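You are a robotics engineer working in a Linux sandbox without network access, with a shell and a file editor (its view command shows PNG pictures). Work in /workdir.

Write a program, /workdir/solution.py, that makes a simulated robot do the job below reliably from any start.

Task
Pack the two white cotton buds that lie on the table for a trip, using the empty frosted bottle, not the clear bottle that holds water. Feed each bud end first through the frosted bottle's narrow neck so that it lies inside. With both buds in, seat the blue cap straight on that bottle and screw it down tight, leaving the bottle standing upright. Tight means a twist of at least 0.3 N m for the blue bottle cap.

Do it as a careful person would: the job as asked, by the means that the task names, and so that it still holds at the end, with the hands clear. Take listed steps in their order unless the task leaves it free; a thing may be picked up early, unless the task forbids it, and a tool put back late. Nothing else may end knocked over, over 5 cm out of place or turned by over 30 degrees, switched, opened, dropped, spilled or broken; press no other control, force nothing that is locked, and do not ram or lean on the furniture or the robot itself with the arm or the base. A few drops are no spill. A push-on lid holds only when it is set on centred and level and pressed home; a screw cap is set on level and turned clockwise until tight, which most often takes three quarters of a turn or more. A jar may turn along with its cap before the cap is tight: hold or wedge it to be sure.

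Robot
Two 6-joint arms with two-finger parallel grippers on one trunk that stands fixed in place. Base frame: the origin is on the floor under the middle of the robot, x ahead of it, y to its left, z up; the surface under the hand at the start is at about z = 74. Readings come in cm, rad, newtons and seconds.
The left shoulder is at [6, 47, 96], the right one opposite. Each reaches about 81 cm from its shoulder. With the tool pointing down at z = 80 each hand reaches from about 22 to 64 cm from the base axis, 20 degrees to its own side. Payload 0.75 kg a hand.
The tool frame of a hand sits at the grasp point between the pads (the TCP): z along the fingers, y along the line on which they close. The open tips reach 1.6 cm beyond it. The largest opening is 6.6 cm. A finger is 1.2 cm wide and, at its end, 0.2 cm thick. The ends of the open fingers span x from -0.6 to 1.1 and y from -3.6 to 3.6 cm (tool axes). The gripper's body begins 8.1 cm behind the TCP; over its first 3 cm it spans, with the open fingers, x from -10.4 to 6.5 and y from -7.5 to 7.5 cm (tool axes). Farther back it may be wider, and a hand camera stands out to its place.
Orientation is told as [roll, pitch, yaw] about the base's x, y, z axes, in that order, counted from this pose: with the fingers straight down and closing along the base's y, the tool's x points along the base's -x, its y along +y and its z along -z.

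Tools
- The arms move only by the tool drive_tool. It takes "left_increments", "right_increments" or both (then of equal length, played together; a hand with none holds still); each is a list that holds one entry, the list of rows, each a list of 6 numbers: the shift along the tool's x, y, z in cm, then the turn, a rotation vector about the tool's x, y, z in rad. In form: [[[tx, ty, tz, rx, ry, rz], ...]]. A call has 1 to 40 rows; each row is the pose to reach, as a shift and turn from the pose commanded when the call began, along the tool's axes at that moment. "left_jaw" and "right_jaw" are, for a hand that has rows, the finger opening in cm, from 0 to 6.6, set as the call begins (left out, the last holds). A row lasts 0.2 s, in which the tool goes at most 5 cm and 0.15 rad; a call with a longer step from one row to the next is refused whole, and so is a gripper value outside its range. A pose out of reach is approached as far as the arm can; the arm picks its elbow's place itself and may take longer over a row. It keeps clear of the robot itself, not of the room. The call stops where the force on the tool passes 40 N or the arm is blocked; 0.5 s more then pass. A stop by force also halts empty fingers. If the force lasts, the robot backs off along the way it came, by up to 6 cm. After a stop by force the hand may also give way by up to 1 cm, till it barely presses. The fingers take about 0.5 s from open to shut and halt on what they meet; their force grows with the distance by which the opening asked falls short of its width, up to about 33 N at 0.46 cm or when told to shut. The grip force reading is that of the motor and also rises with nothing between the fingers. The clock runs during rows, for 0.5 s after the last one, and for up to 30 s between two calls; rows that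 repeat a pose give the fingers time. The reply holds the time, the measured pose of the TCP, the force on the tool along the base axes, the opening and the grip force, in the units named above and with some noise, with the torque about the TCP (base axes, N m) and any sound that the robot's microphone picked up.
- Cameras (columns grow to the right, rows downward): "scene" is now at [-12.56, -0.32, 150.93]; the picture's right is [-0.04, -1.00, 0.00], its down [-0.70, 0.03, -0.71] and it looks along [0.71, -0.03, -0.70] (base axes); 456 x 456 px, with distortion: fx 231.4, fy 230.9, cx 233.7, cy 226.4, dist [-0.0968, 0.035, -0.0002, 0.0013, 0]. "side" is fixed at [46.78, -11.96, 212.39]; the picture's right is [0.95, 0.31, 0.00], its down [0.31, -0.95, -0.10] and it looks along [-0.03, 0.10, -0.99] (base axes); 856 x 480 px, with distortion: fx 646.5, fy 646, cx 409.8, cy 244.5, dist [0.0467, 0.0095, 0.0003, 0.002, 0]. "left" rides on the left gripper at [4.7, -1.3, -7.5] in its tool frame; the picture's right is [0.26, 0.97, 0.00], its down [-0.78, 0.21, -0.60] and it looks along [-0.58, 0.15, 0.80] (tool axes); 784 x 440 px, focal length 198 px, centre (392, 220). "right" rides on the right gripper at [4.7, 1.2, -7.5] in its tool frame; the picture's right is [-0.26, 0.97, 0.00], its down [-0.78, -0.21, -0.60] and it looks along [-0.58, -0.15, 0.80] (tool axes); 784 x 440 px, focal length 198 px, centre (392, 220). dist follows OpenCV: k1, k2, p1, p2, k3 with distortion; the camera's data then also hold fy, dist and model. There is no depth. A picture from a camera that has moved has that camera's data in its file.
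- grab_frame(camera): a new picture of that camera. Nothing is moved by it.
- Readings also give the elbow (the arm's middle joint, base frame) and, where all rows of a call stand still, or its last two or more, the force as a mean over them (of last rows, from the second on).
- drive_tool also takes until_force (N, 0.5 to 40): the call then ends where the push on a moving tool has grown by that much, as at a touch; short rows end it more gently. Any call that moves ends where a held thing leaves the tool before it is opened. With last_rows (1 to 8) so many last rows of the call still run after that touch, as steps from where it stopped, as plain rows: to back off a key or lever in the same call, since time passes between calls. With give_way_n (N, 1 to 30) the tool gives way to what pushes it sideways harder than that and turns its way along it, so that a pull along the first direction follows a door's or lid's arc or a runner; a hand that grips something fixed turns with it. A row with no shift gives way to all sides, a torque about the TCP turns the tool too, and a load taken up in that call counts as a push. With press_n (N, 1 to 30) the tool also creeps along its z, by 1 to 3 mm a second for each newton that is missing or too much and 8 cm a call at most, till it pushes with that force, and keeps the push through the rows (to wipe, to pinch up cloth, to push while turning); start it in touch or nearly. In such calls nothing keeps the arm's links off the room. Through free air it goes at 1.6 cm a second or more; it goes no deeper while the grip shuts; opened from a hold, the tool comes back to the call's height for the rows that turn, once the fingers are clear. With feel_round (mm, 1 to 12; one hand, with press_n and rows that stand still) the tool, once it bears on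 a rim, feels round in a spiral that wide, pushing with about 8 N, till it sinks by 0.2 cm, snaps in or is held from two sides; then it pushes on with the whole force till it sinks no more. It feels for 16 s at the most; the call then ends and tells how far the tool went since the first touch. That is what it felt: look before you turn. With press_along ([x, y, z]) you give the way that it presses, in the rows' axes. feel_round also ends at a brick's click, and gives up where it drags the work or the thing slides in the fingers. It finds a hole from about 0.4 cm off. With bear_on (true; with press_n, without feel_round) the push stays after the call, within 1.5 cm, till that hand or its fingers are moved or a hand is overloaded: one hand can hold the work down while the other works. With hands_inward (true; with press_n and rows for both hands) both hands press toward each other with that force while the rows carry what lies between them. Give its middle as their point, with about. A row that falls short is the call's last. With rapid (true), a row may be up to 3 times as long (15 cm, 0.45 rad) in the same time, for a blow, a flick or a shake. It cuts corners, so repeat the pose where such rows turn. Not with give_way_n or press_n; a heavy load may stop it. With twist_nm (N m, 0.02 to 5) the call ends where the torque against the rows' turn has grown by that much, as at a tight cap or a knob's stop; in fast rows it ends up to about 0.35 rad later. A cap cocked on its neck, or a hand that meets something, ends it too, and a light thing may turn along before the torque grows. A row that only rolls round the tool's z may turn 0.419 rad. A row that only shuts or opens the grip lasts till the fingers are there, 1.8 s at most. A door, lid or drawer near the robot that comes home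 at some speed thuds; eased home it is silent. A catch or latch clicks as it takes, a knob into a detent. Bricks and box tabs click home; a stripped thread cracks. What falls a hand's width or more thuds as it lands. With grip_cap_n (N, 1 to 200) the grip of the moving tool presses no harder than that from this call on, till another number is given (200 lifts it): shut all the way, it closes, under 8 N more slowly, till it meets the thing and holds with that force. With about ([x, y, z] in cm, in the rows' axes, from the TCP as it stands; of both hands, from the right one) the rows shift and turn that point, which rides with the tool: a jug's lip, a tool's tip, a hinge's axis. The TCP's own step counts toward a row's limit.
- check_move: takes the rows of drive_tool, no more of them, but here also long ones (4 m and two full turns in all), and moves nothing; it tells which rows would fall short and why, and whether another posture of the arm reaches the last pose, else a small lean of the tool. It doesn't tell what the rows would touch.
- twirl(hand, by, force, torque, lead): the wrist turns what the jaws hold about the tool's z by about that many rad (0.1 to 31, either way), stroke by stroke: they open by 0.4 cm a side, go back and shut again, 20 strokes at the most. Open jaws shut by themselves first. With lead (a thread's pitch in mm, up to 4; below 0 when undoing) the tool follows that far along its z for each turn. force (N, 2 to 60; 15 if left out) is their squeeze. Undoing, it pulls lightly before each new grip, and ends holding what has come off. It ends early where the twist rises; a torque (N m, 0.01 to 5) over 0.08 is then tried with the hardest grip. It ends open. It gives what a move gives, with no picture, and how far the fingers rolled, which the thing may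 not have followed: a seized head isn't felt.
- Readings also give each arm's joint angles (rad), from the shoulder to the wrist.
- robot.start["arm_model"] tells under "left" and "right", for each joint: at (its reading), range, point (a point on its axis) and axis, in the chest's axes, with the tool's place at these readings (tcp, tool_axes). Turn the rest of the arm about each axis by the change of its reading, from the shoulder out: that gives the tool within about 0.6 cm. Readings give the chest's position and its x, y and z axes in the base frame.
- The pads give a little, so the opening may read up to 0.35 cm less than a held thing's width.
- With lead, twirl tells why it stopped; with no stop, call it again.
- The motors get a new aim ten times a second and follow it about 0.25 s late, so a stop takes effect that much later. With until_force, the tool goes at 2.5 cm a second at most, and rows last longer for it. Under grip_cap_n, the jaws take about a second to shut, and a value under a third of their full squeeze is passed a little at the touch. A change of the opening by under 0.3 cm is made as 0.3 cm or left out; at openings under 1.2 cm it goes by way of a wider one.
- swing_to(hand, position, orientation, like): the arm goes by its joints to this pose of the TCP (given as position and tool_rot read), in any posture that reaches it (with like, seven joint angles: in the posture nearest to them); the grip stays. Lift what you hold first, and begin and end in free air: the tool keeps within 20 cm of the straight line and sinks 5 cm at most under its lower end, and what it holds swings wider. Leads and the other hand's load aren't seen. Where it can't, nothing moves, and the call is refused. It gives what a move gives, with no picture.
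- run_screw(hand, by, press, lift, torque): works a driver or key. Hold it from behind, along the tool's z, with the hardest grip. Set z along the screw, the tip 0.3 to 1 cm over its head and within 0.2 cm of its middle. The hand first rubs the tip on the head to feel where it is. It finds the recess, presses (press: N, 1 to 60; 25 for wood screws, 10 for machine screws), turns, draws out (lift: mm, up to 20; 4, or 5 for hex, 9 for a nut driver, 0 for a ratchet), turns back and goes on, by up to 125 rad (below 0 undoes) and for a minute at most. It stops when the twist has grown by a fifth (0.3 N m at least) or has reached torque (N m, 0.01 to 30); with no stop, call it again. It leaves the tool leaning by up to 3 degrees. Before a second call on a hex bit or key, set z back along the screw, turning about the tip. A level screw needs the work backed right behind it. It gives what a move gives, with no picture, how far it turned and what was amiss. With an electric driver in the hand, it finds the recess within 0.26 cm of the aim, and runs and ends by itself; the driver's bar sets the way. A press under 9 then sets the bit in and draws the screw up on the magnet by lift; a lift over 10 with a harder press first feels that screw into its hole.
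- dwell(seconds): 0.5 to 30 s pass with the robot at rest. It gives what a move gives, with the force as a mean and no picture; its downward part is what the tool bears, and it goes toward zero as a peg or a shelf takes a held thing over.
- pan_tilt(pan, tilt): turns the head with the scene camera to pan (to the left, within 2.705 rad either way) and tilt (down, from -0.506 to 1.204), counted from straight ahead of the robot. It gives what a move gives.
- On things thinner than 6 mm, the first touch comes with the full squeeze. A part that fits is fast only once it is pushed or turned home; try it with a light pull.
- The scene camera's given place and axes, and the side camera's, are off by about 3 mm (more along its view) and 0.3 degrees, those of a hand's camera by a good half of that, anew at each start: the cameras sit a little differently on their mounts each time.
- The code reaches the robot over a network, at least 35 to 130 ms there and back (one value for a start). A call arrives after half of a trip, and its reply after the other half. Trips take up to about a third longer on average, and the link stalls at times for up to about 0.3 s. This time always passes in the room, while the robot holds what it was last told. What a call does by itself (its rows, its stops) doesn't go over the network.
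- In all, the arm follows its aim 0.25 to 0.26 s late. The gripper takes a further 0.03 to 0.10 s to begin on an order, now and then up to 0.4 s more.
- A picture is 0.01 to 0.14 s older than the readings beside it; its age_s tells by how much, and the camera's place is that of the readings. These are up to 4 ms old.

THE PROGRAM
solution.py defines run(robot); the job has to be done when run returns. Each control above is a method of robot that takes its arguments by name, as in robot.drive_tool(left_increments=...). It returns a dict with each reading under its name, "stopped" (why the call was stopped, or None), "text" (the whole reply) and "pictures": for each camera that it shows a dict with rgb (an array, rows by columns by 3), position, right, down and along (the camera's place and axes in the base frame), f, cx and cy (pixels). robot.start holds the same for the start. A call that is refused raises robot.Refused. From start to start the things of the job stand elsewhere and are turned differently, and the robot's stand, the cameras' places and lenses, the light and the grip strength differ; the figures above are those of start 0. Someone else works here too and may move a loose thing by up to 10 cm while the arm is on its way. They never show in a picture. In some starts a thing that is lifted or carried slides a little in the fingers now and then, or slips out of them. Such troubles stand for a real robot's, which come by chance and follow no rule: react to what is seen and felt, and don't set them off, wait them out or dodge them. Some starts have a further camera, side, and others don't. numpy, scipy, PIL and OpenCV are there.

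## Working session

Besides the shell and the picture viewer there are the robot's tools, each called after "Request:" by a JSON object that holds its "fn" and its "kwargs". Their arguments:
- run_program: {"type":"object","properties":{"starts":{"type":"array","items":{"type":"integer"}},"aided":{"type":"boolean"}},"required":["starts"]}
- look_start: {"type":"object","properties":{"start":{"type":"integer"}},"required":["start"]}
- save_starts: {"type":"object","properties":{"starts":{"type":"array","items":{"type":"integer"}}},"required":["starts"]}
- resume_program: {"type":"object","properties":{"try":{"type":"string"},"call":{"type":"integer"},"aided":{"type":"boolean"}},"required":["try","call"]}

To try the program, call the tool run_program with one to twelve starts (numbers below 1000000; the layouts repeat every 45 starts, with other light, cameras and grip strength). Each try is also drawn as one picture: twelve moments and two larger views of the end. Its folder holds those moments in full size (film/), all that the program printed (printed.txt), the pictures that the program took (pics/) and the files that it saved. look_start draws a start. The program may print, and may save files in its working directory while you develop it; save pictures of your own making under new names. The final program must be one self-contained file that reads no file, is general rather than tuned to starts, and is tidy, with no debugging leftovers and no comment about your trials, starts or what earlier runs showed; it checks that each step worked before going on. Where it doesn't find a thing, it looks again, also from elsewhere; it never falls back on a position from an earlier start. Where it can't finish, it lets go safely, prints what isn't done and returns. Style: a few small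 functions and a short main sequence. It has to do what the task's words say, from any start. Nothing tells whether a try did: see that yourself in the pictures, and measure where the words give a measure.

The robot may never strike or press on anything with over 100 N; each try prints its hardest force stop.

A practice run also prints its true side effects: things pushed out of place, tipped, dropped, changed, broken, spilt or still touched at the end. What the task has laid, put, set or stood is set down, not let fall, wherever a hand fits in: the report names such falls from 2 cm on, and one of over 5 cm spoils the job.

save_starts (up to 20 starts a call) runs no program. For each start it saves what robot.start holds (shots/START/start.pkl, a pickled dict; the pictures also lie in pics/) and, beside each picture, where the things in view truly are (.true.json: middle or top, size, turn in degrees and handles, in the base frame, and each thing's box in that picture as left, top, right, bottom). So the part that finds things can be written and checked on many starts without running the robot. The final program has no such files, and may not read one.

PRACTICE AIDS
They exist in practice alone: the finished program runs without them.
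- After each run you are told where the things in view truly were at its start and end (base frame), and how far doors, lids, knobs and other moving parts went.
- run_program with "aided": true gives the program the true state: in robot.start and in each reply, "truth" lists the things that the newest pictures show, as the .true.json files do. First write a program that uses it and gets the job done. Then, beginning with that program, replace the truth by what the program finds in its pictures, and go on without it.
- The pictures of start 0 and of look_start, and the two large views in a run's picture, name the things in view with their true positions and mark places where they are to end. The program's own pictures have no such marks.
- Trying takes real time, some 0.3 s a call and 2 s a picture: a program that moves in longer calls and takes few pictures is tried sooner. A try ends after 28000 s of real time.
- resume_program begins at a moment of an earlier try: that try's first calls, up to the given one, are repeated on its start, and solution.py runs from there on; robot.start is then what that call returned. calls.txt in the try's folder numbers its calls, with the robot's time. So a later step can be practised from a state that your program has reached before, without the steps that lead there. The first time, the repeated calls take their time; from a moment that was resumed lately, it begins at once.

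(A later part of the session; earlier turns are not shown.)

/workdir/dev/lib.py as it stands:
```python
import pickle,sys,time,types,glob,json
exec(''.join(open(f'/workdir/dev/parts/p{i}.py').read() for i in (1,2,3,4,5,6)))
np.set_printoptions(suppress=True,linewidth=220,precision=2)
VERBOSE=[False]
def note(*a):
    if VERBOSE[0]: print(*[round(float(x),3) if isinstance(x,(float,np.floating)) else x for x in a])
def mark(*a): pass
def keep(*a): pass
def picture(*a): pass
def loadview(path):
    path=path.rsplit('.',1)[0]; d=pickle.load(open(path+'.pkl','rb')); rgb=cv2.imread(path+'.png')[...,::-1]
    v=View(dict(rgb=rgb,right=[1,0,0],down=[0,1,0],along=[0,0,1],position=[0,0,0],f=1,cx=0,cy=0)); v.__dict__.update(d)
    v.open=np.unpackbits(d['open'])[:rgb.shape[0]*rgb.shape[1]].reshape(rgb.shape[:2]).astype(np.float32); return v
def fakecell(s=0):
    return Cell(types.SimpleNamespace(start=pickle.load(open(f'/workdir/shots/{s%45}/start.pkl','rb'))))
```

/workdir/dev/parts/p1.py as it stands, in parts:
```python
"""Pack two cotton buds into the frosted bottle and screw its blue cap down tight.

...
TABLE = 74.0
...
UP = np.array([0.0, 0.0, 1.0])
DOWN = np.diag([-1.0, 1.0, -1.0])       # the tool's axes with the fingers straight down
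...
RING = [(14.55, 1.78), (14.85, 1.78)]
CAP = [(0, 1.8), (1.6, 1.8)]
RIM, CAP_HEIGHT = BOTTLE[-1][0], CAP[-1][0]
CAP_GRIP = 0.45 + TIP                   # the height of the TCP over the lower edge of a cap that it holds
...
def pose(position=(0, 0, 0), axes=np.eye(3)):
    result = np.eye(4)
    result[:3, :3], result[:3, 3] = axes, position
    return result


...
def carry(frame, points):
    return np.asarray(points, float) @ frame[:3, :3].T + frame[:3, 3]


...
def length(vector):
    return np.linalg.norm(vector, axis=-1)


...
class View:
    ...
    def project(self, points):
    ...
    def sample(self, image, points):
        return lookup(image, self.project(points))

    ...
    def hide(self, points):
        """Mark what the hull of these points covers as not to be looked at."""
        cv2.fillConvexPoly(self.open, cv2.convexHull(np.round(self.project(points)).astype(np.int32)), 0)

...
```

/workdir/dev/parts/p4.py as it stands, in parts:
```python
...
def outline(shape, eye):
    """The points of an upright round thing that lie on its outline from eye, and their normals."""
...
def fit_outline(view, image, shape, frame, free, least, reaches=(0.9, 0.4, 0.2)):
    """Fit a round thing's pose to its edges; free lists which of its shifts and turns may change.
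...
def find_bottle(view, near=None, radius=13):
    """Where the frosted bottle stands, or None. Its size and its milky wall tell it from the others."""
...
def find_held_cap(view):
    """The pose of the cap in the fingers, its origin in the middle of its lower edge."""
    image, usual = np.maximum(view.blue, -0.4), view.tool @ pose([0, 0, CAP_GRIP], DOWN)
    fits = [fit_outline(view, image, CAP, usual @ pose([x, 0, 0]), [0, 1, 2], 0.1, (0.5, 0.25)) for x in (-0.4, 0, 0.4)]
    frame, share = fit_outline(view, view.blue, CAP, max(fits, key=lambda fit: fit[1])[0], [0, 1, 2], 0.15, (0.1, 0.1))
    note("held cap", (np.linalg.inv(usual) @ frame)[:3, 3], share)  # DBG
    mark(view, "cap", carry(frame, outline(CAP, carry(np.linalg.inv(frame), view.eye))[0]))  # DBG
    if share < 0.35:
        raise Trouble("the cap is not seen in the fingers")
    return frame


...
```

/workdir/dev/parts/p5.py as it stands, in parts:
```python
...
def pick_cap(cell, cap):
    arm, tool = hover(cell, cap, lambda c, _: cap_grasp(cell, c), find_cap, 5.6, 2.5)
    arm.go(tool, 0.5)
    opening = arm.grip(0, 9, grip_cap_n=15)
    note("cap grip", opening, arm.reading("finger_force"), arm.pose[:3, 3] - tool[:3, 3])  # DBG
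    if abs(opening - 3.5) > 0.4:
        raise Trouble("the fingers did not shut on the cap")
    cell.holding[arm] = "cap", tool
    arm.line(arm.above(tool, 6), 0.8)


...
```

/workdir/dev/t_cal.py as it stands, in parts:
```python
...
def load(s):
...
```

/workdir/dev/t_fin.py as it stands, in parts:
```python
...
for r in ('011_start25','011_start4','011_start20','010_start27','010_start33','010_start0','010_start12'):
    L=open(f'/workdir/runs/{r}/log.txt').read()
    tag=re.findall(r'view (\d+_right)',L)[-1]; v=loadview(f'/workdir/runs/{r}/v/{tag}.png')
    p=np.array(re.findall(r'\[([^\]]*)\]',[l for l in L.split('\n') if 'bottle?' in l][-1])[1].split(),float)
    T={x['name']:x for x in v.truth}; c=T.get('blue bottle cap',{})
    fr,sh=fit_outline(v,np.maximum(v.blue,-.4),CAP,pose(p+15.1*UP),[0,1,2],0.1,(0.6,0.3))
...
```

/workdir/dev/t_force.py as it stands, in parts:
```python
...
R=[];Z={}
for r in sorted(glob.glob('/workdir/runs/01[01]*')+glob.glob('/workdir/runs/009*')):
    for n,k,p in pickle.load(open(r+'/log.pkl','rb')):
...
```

View /tmp/a.png

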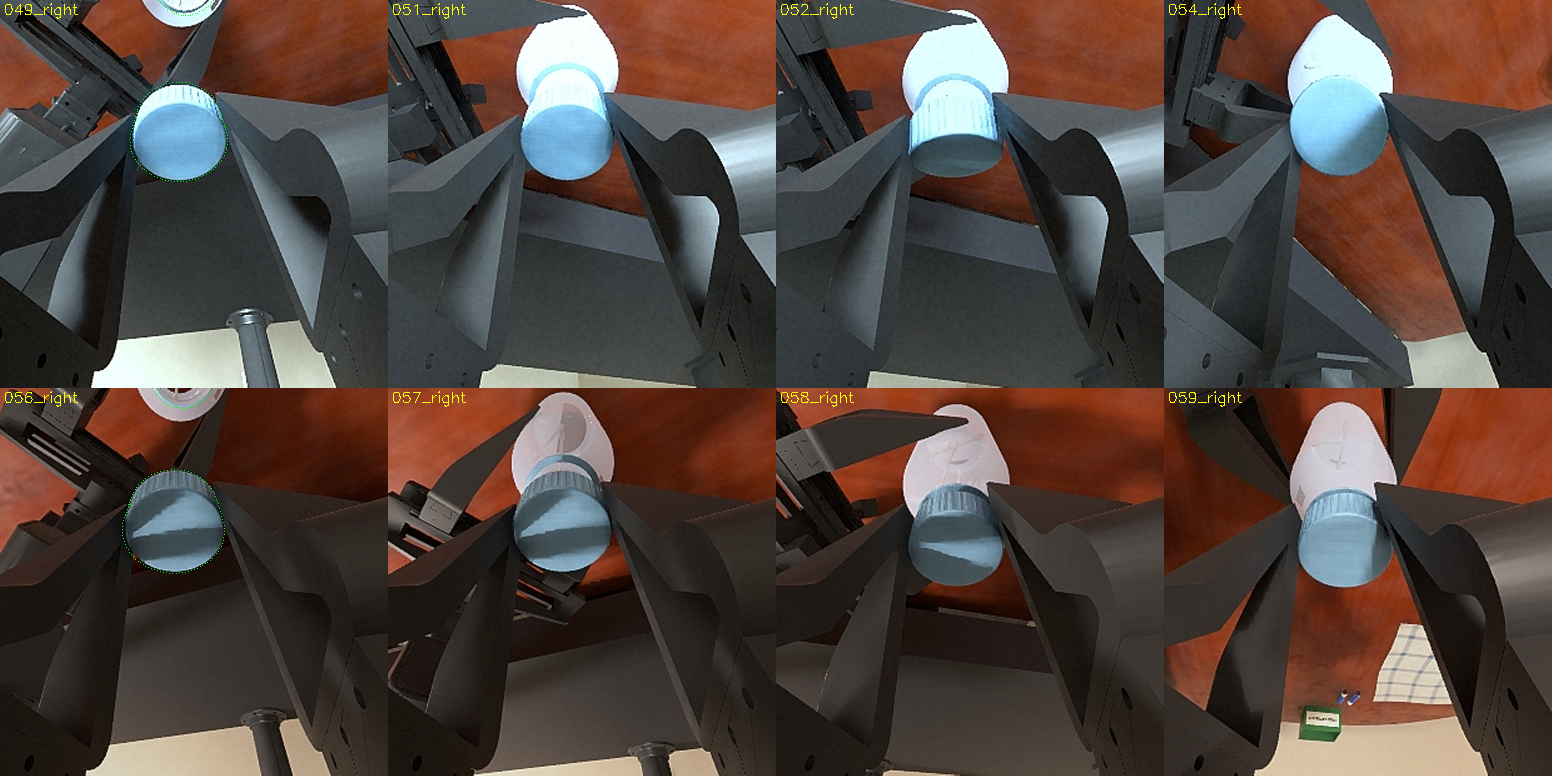

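```bash
cd /workdir/dev; cat > t_hc.py <<'E'
from lib import *
import re
for r in sorted(glob.glob('/workdir/runs/009*')+glob.glob('/workdir/runs/01*')):
    L=open(r+'/log.txt').read().split('\n'); z=None
    for i,l in enumerate(L):
        if 'cap grip' in l: z=float(re.findall(r'[-0-9.]+',l.split('[')[1])[2])
        if 'held cap' in l:
            tag=[x for x in L[:i] if ' view ' in x][-1].split()[3]; v=loadview(f'{r}/v/{tag}.png')
            ring=np.array([float(x) for x in re.findall(r'[-0-9.]+',L[i-1].split('[')[2].split(']')[0])])
            T={t['name']:t for t in v.truth}; true=np.array(T['blue bottle cap']['centre'])-T['frosted bottle']['centre']
            rgb=v.rgb.astype(np.float32); lin=(0.5*(rgb[...,1]+rgb[...,2])-rgb[...,0])/100
            usual=v.tool@pose([0,0,CAP_GRIP+z],DOWN); out=[]
            for im,free in((v.blue,[0,1,2]),(lin,[0,1,2]),(lin,[0,1]),(np.maximum(v.blue,-.4),[0,1])):
                f,s=max([fit_outline(v,im,CAP,usual@pose([x,0,0]),free,0.06,(0.4,0.2,0.1)) for x in(-.4,0,.4)],key=lambda f:f[1])
                e=(f[:3,3]-ring-true)[:2]@(v.tool[:2,:2]); out.append(f"{(np.linalg.inv(usual)@f)[:3,3]} e{e} {s:.2f}".replace(' ',',').replace(',,',','))
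            print(r[14:].replace('start',''),T['frosted bottle'].get('tilt'),*out)
E
OMP_NUM_THREADS=1 python t_hc.py | sed -e 's/0\././g' -e 's/,,*/,/g' -e 's/\[,/[/g' -e 's/,\]/]/g'
```

```text
010_0 0 [.01,-.03,-.25],e[.29,-.14],.65 [.16,-.05,-.5],e[.14,-.16],.69 [-.1,.01,.],e[.4,-.1],.66 [-.1,-.,.],e[.4,-.11],.67
010_12 0 [-.2,.01,-.08],e[.22,-.],.60 [-.07,-.01,-.31],e[.09,-.02],.63 [-.23,.03,-.],e[.25,.02],.63 [-.21,.02,.],e[.23,.01],.61
010_27 1 [.03,.04,.13],e[.24,.05],.59 [.15,.02,-.08],e[.12,.03],.61 [.11,.03,.],e[.16,.04],.61 [.08,-.,-.],e[.19,.01],.58
010_33 0 [-.07,.02,.28],e[.01,-.05],.58 [.02,.01,.1],e[-.08,-.06],.60 [.07,-.,.],e[-.14,-.07],.60 [.05,-.06,.],e[-.12,-.13],.57
011_20 1 [.16,-.07,.2],e[.3,-.13],.52 [.23,-.11,.01],e[.23,-.17],.47 [.24,-.11,-.],e[.22,-.17],.47 [.27,-.1,.],e[.19,-.16],.53
011_21 0 [-.11,.01,.08],e[.08,-.1],.54 [.01,-.,-.1],e[-.03,-.12],.57 [-.05,.01,.],e[.02,-.1],.56 [-.1,-.01,-.],e[.07,-.12],.53
011_25 0 [.,-.14,.24],e[.14,-.07],.57 [.09,-.14,.06],e[.05,-.07],.59 [.12,-.15,-.],e[.01,-.08],.59 [.14,-.18,.],e[-.,-.11],.55
011_36 1 [.01,.05,.06],e[.06,.08],.49 [.08,.03,-.08],e[-.02,.06],.59 [.04,.04,.],e[.02,.07],.59 [.03,.06,.],e[.04,.09],.44
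011_4 0 [.02,-.1,.19],e[.21,-.11],.46 [.08,-.14,.04],e[.15,-.15],.47 [.1,-.14,.],e[.13,-.15],.47 [.13,-.14,.],e[.1,-.15],.50
011_8 0 [-.17,-.06,.28],e[.13,.02],.48 [-.05,-.08,.04],e[.,.],.59 [-.03,-.09,.],e[-.02,-.],.58 [-.02,-.1,.],e[-.03,-.01],.51
```

```bash
cd /workdir/dev; cat > t_hc2.py <<'E'
from lib import *
import re
ims=[]
for r in sorted(glob.glob('/workdir/runs/009*')+glob.glob('/workdir/runs/01*')):
    L=open(r+'/log.txt').read().split('\n')
    for i,l in enumerate(L):
        if 'held cap' in l:
            tag=[x for x in L[:i] if ' view ' in x][-1].split()[3]; v=loadview(f'{r}/v/{tag}.png')
            ring=np.array([float(x) for x in re.findall(r'[-0-9.]+',L[i-1].split('[')[2].split(']')[0])])
            lin=lambda v:(0.5*(v.rgb[...,1]*1.+v.rgb[...,2])-v.rgb[...,0]).astype(np.float32)/100
            usual=v.tool@pose([0,0,CAP_GRIP],DOWN)
            f,s=max([fit_outline(v,lin(v),CAP,usual@pose([x,0,0]),[0,1,2],0.06,(0.4,0.2,0.1)) for x in(-.4,0,.4)],key=lambda f:f[1])
            cap=np.linalg.inv(v.tool)@f
            w=loadview(f'{r}/v/{int(tag[:3])+1:03d}_right.png'); c=w.tool@cap
            w.hide(carry(c,outline([(z,rr+.08) for z,rr in CAP],carry(np.linalg.inv(c),w.eye))[0]))
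            g,s2=fit_outline(w,lin(w),RING,pose(ring),[0,1],0.04,(0.35,0.2,0.1))
            T={t['name']:t for t in w.truth}; true=np.array(T['blue bottle cap']['centre'])-T['frosted bottle']['centre']
            A=w.tool[:2,:2]
            pr=[x for x in L[i:] if 'pressed' in x][0]
            print(r[14:].replace('start',''),'ringshift',(g[:2,3]-ring[:2])@A,'est',(c[:2,3]-g[:2,3])@A,'true',true[:2]@A,'h',round(c[2,3]-TABLE-RIM,2),round(true[2]-.8-8.15,2),round(s2,2),pr.split('[')[1].split()[-1])
            im=cv2.resize(w.rgb[110:260,340:500,::-1],None,fx=2,fy=2,interpolation=cv2.INTER_CUBIC)
            for p in w.project(carry(g,outline(RING,w.eye-g[:3,3])[0])): cv2.circle(im,tuple(int(a) for a in (p-[340,110]+.5)*2),0,(0,255,0))
            ims.append(im)
cv2.imwrite('/tmp/a.png',np.vstack([np.hstack(ims[:5]),np.hstack(ims[5:10])]))
E
OMP_NUM_THREADS=1 python t_hc2.py | sed -e 's/  */ /g'
```

```text
010_0 ringshift [-0.16 0.02] est [-0.02 -0.04] true [-0.22 0.01] h 0.08 0.05 0.4 -0.68]
010_12 ringshift [-0.01 0.05] est [-0.1 -0.05] true [-0.22 -0. ] h 0.16 0.55 0.39 -0.09]
010_27 ringshift [0.1 0.04] est [-0.18 -0.11] true [-0.2 -0.03] h 0.06 0.15 0.39 0.01]
010_33 ringshift [-0.08 0.05] est [ 0.01 -0.07] true [-0.08 -0.11] h 0.18 0.15 0.37 -0.86]
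011_20 ringshift [0.1 0.01] est [-0.05 0.04] true [-0.29 0.21] h 0.38 0.45 0.38 -0.06]
011_21 ringshift [ 0.02 -0.01] est [-0.11 0.01] true [-0.06 0.13] h 0.19 0.25 0.4 -0.93]
011_25 ringshift [-0.03 0.06] est [-0.06 -0.02] true [-0.1 0.01] h 0.17 0.05 0.38 -0.71]
011_36 ringshift [-0.01 0.05] est [-0.07 -0.09] true [-0.07 -0.19] h 0.2 0.25 0.38 -0.93]
011_4 ringshift [-0.09 0.08] est [ 0.21 -0.2 ] true [-0. -0.1] h 0.5 0.25 0.31 0.11]
011_8 ringshift [-0.01 -0. ] est [-0.15 0.07] true [-0.19 0.07] h 0.03 0.05 0.39 -0.75]
```

View /tmp/a.png

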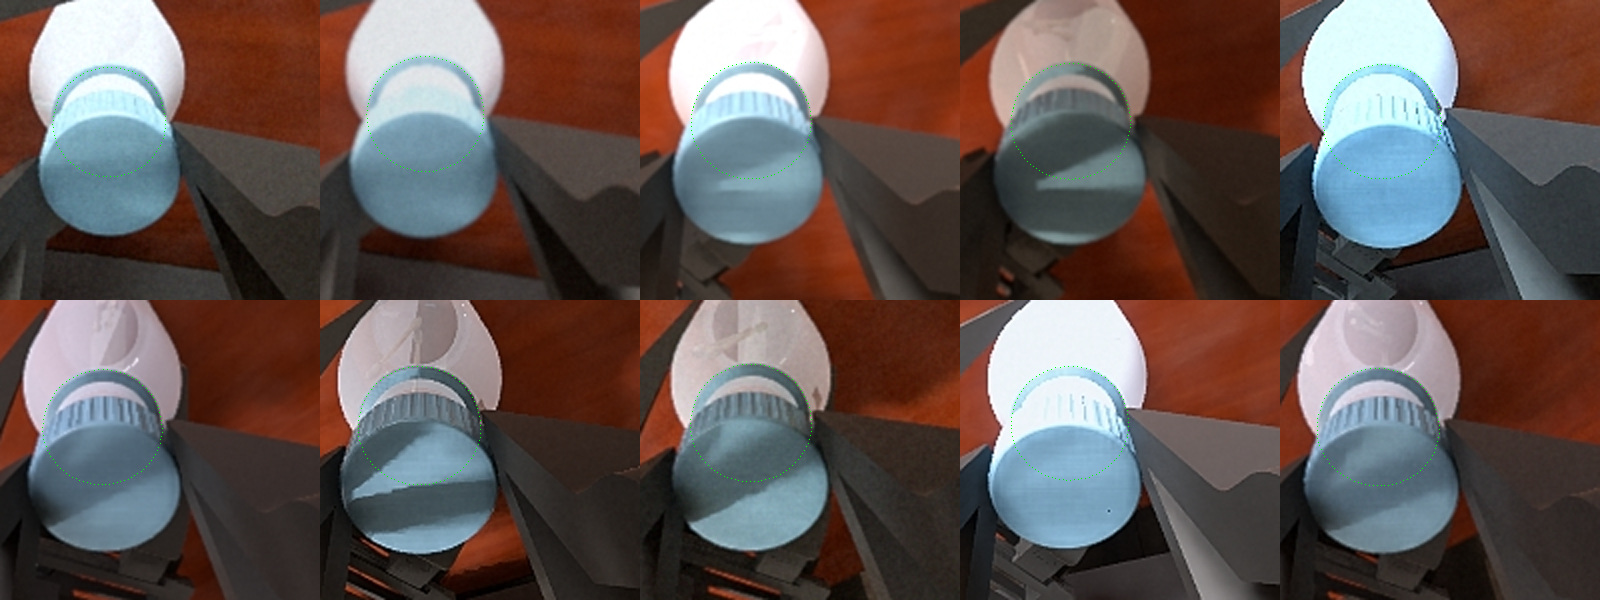

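```bash
cd /workdir/dev; cat > t_on.py <<'E'
from lib import *
R={True:[],False:[]}
for r in sorted(glob.glob('/workdir/runs/01*')):
    for f in sorted(glob.glob(r+'/v/*t.pkl'))[12:]:
        d=pickle.load(open(f,'rb')); T={t['name']:t for t in d['truth'] or []}
        if 'frosted bottle' not in T: continue
        b=np.array([*T['frosted bottle']['centre'][:2],74.]); tool=d['tool']
        if not(24.5<tool[2,3]-74<26 and 8<length((tool[:3,3]-b)[:2])<26 and -.98<tool[2,2]<-.7): continue
        v=loadview(f); b=find_bottle(v,b,3)
        if b is None: print('none',f); continue
        on='blue bottle cap' in T and T['blue bottle cap']['centre'][2]>89 and length(np.array(T['blue bottle cap']['centre'][:2])-b[:2])<2
        top,wall=(np.median(v.sample(v.blue,b+[[x,y,z] for x in(-.6,0,.6) for y in(-.6,0,.6)])) for z in(RIM+.3,11))
        fr,sh=fit_outline(v,v.blue,CAP,pose(b+15.2*UP),[2],.1,(.6,.3))
        R[bool(on)].append((top,top-wall,fr[2,3]-74,sh))
print(np.array(R[True])); print(len(R[False]),np.percentile(R[False],[0,50,90,100],axis=0))
E
OMP_NUM_THREADS=1 python t_on.py
```

```text
[[ 0.22  0.43 15.06  0.96]
 [ 0.2   0.44 14.96  0.91]
 [ 0.14  0.39 15.05  0.9 ]
 [ 0.11  0.39 15.06  0.97]
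 [ 0.35  0.41 14.85  0.99]
 [ 0.16  0.38 15.03  0.97]
 [ 0.17  0.31 14.85  0.92]
 [ 0.16  0.37 15.03  0.98]
 [ 0.17  0.3  14.83  0.91]
 [ 0.17  0.38 15.04  0.98]
 [ 0.18  0.31 14.84  0.89]
 [ 0.17  0.38 15.04  0.98]
 [ 0.17  0.31 14.83  0.94]
 [ 0.18  0.36 15.01  0.97]
 [ 0.25  0.49 14.99  0.98]
 [ 0.19  0.31 14.96  0.98]
 [ 0.19  0.31 14.95  0.99]
 [ 0.19  0.3  14.96  0.98]
 [ 0.19  0.3  14.97  1.  ]]
139 [[-0.57 -0.3  14.39  0.2 ]
 [-0.3  -0.12 14.56  0.61]
 [-0.17 -0.   14.62  0.74]
 [-0.07  0.08 14.77  0.79]]
```

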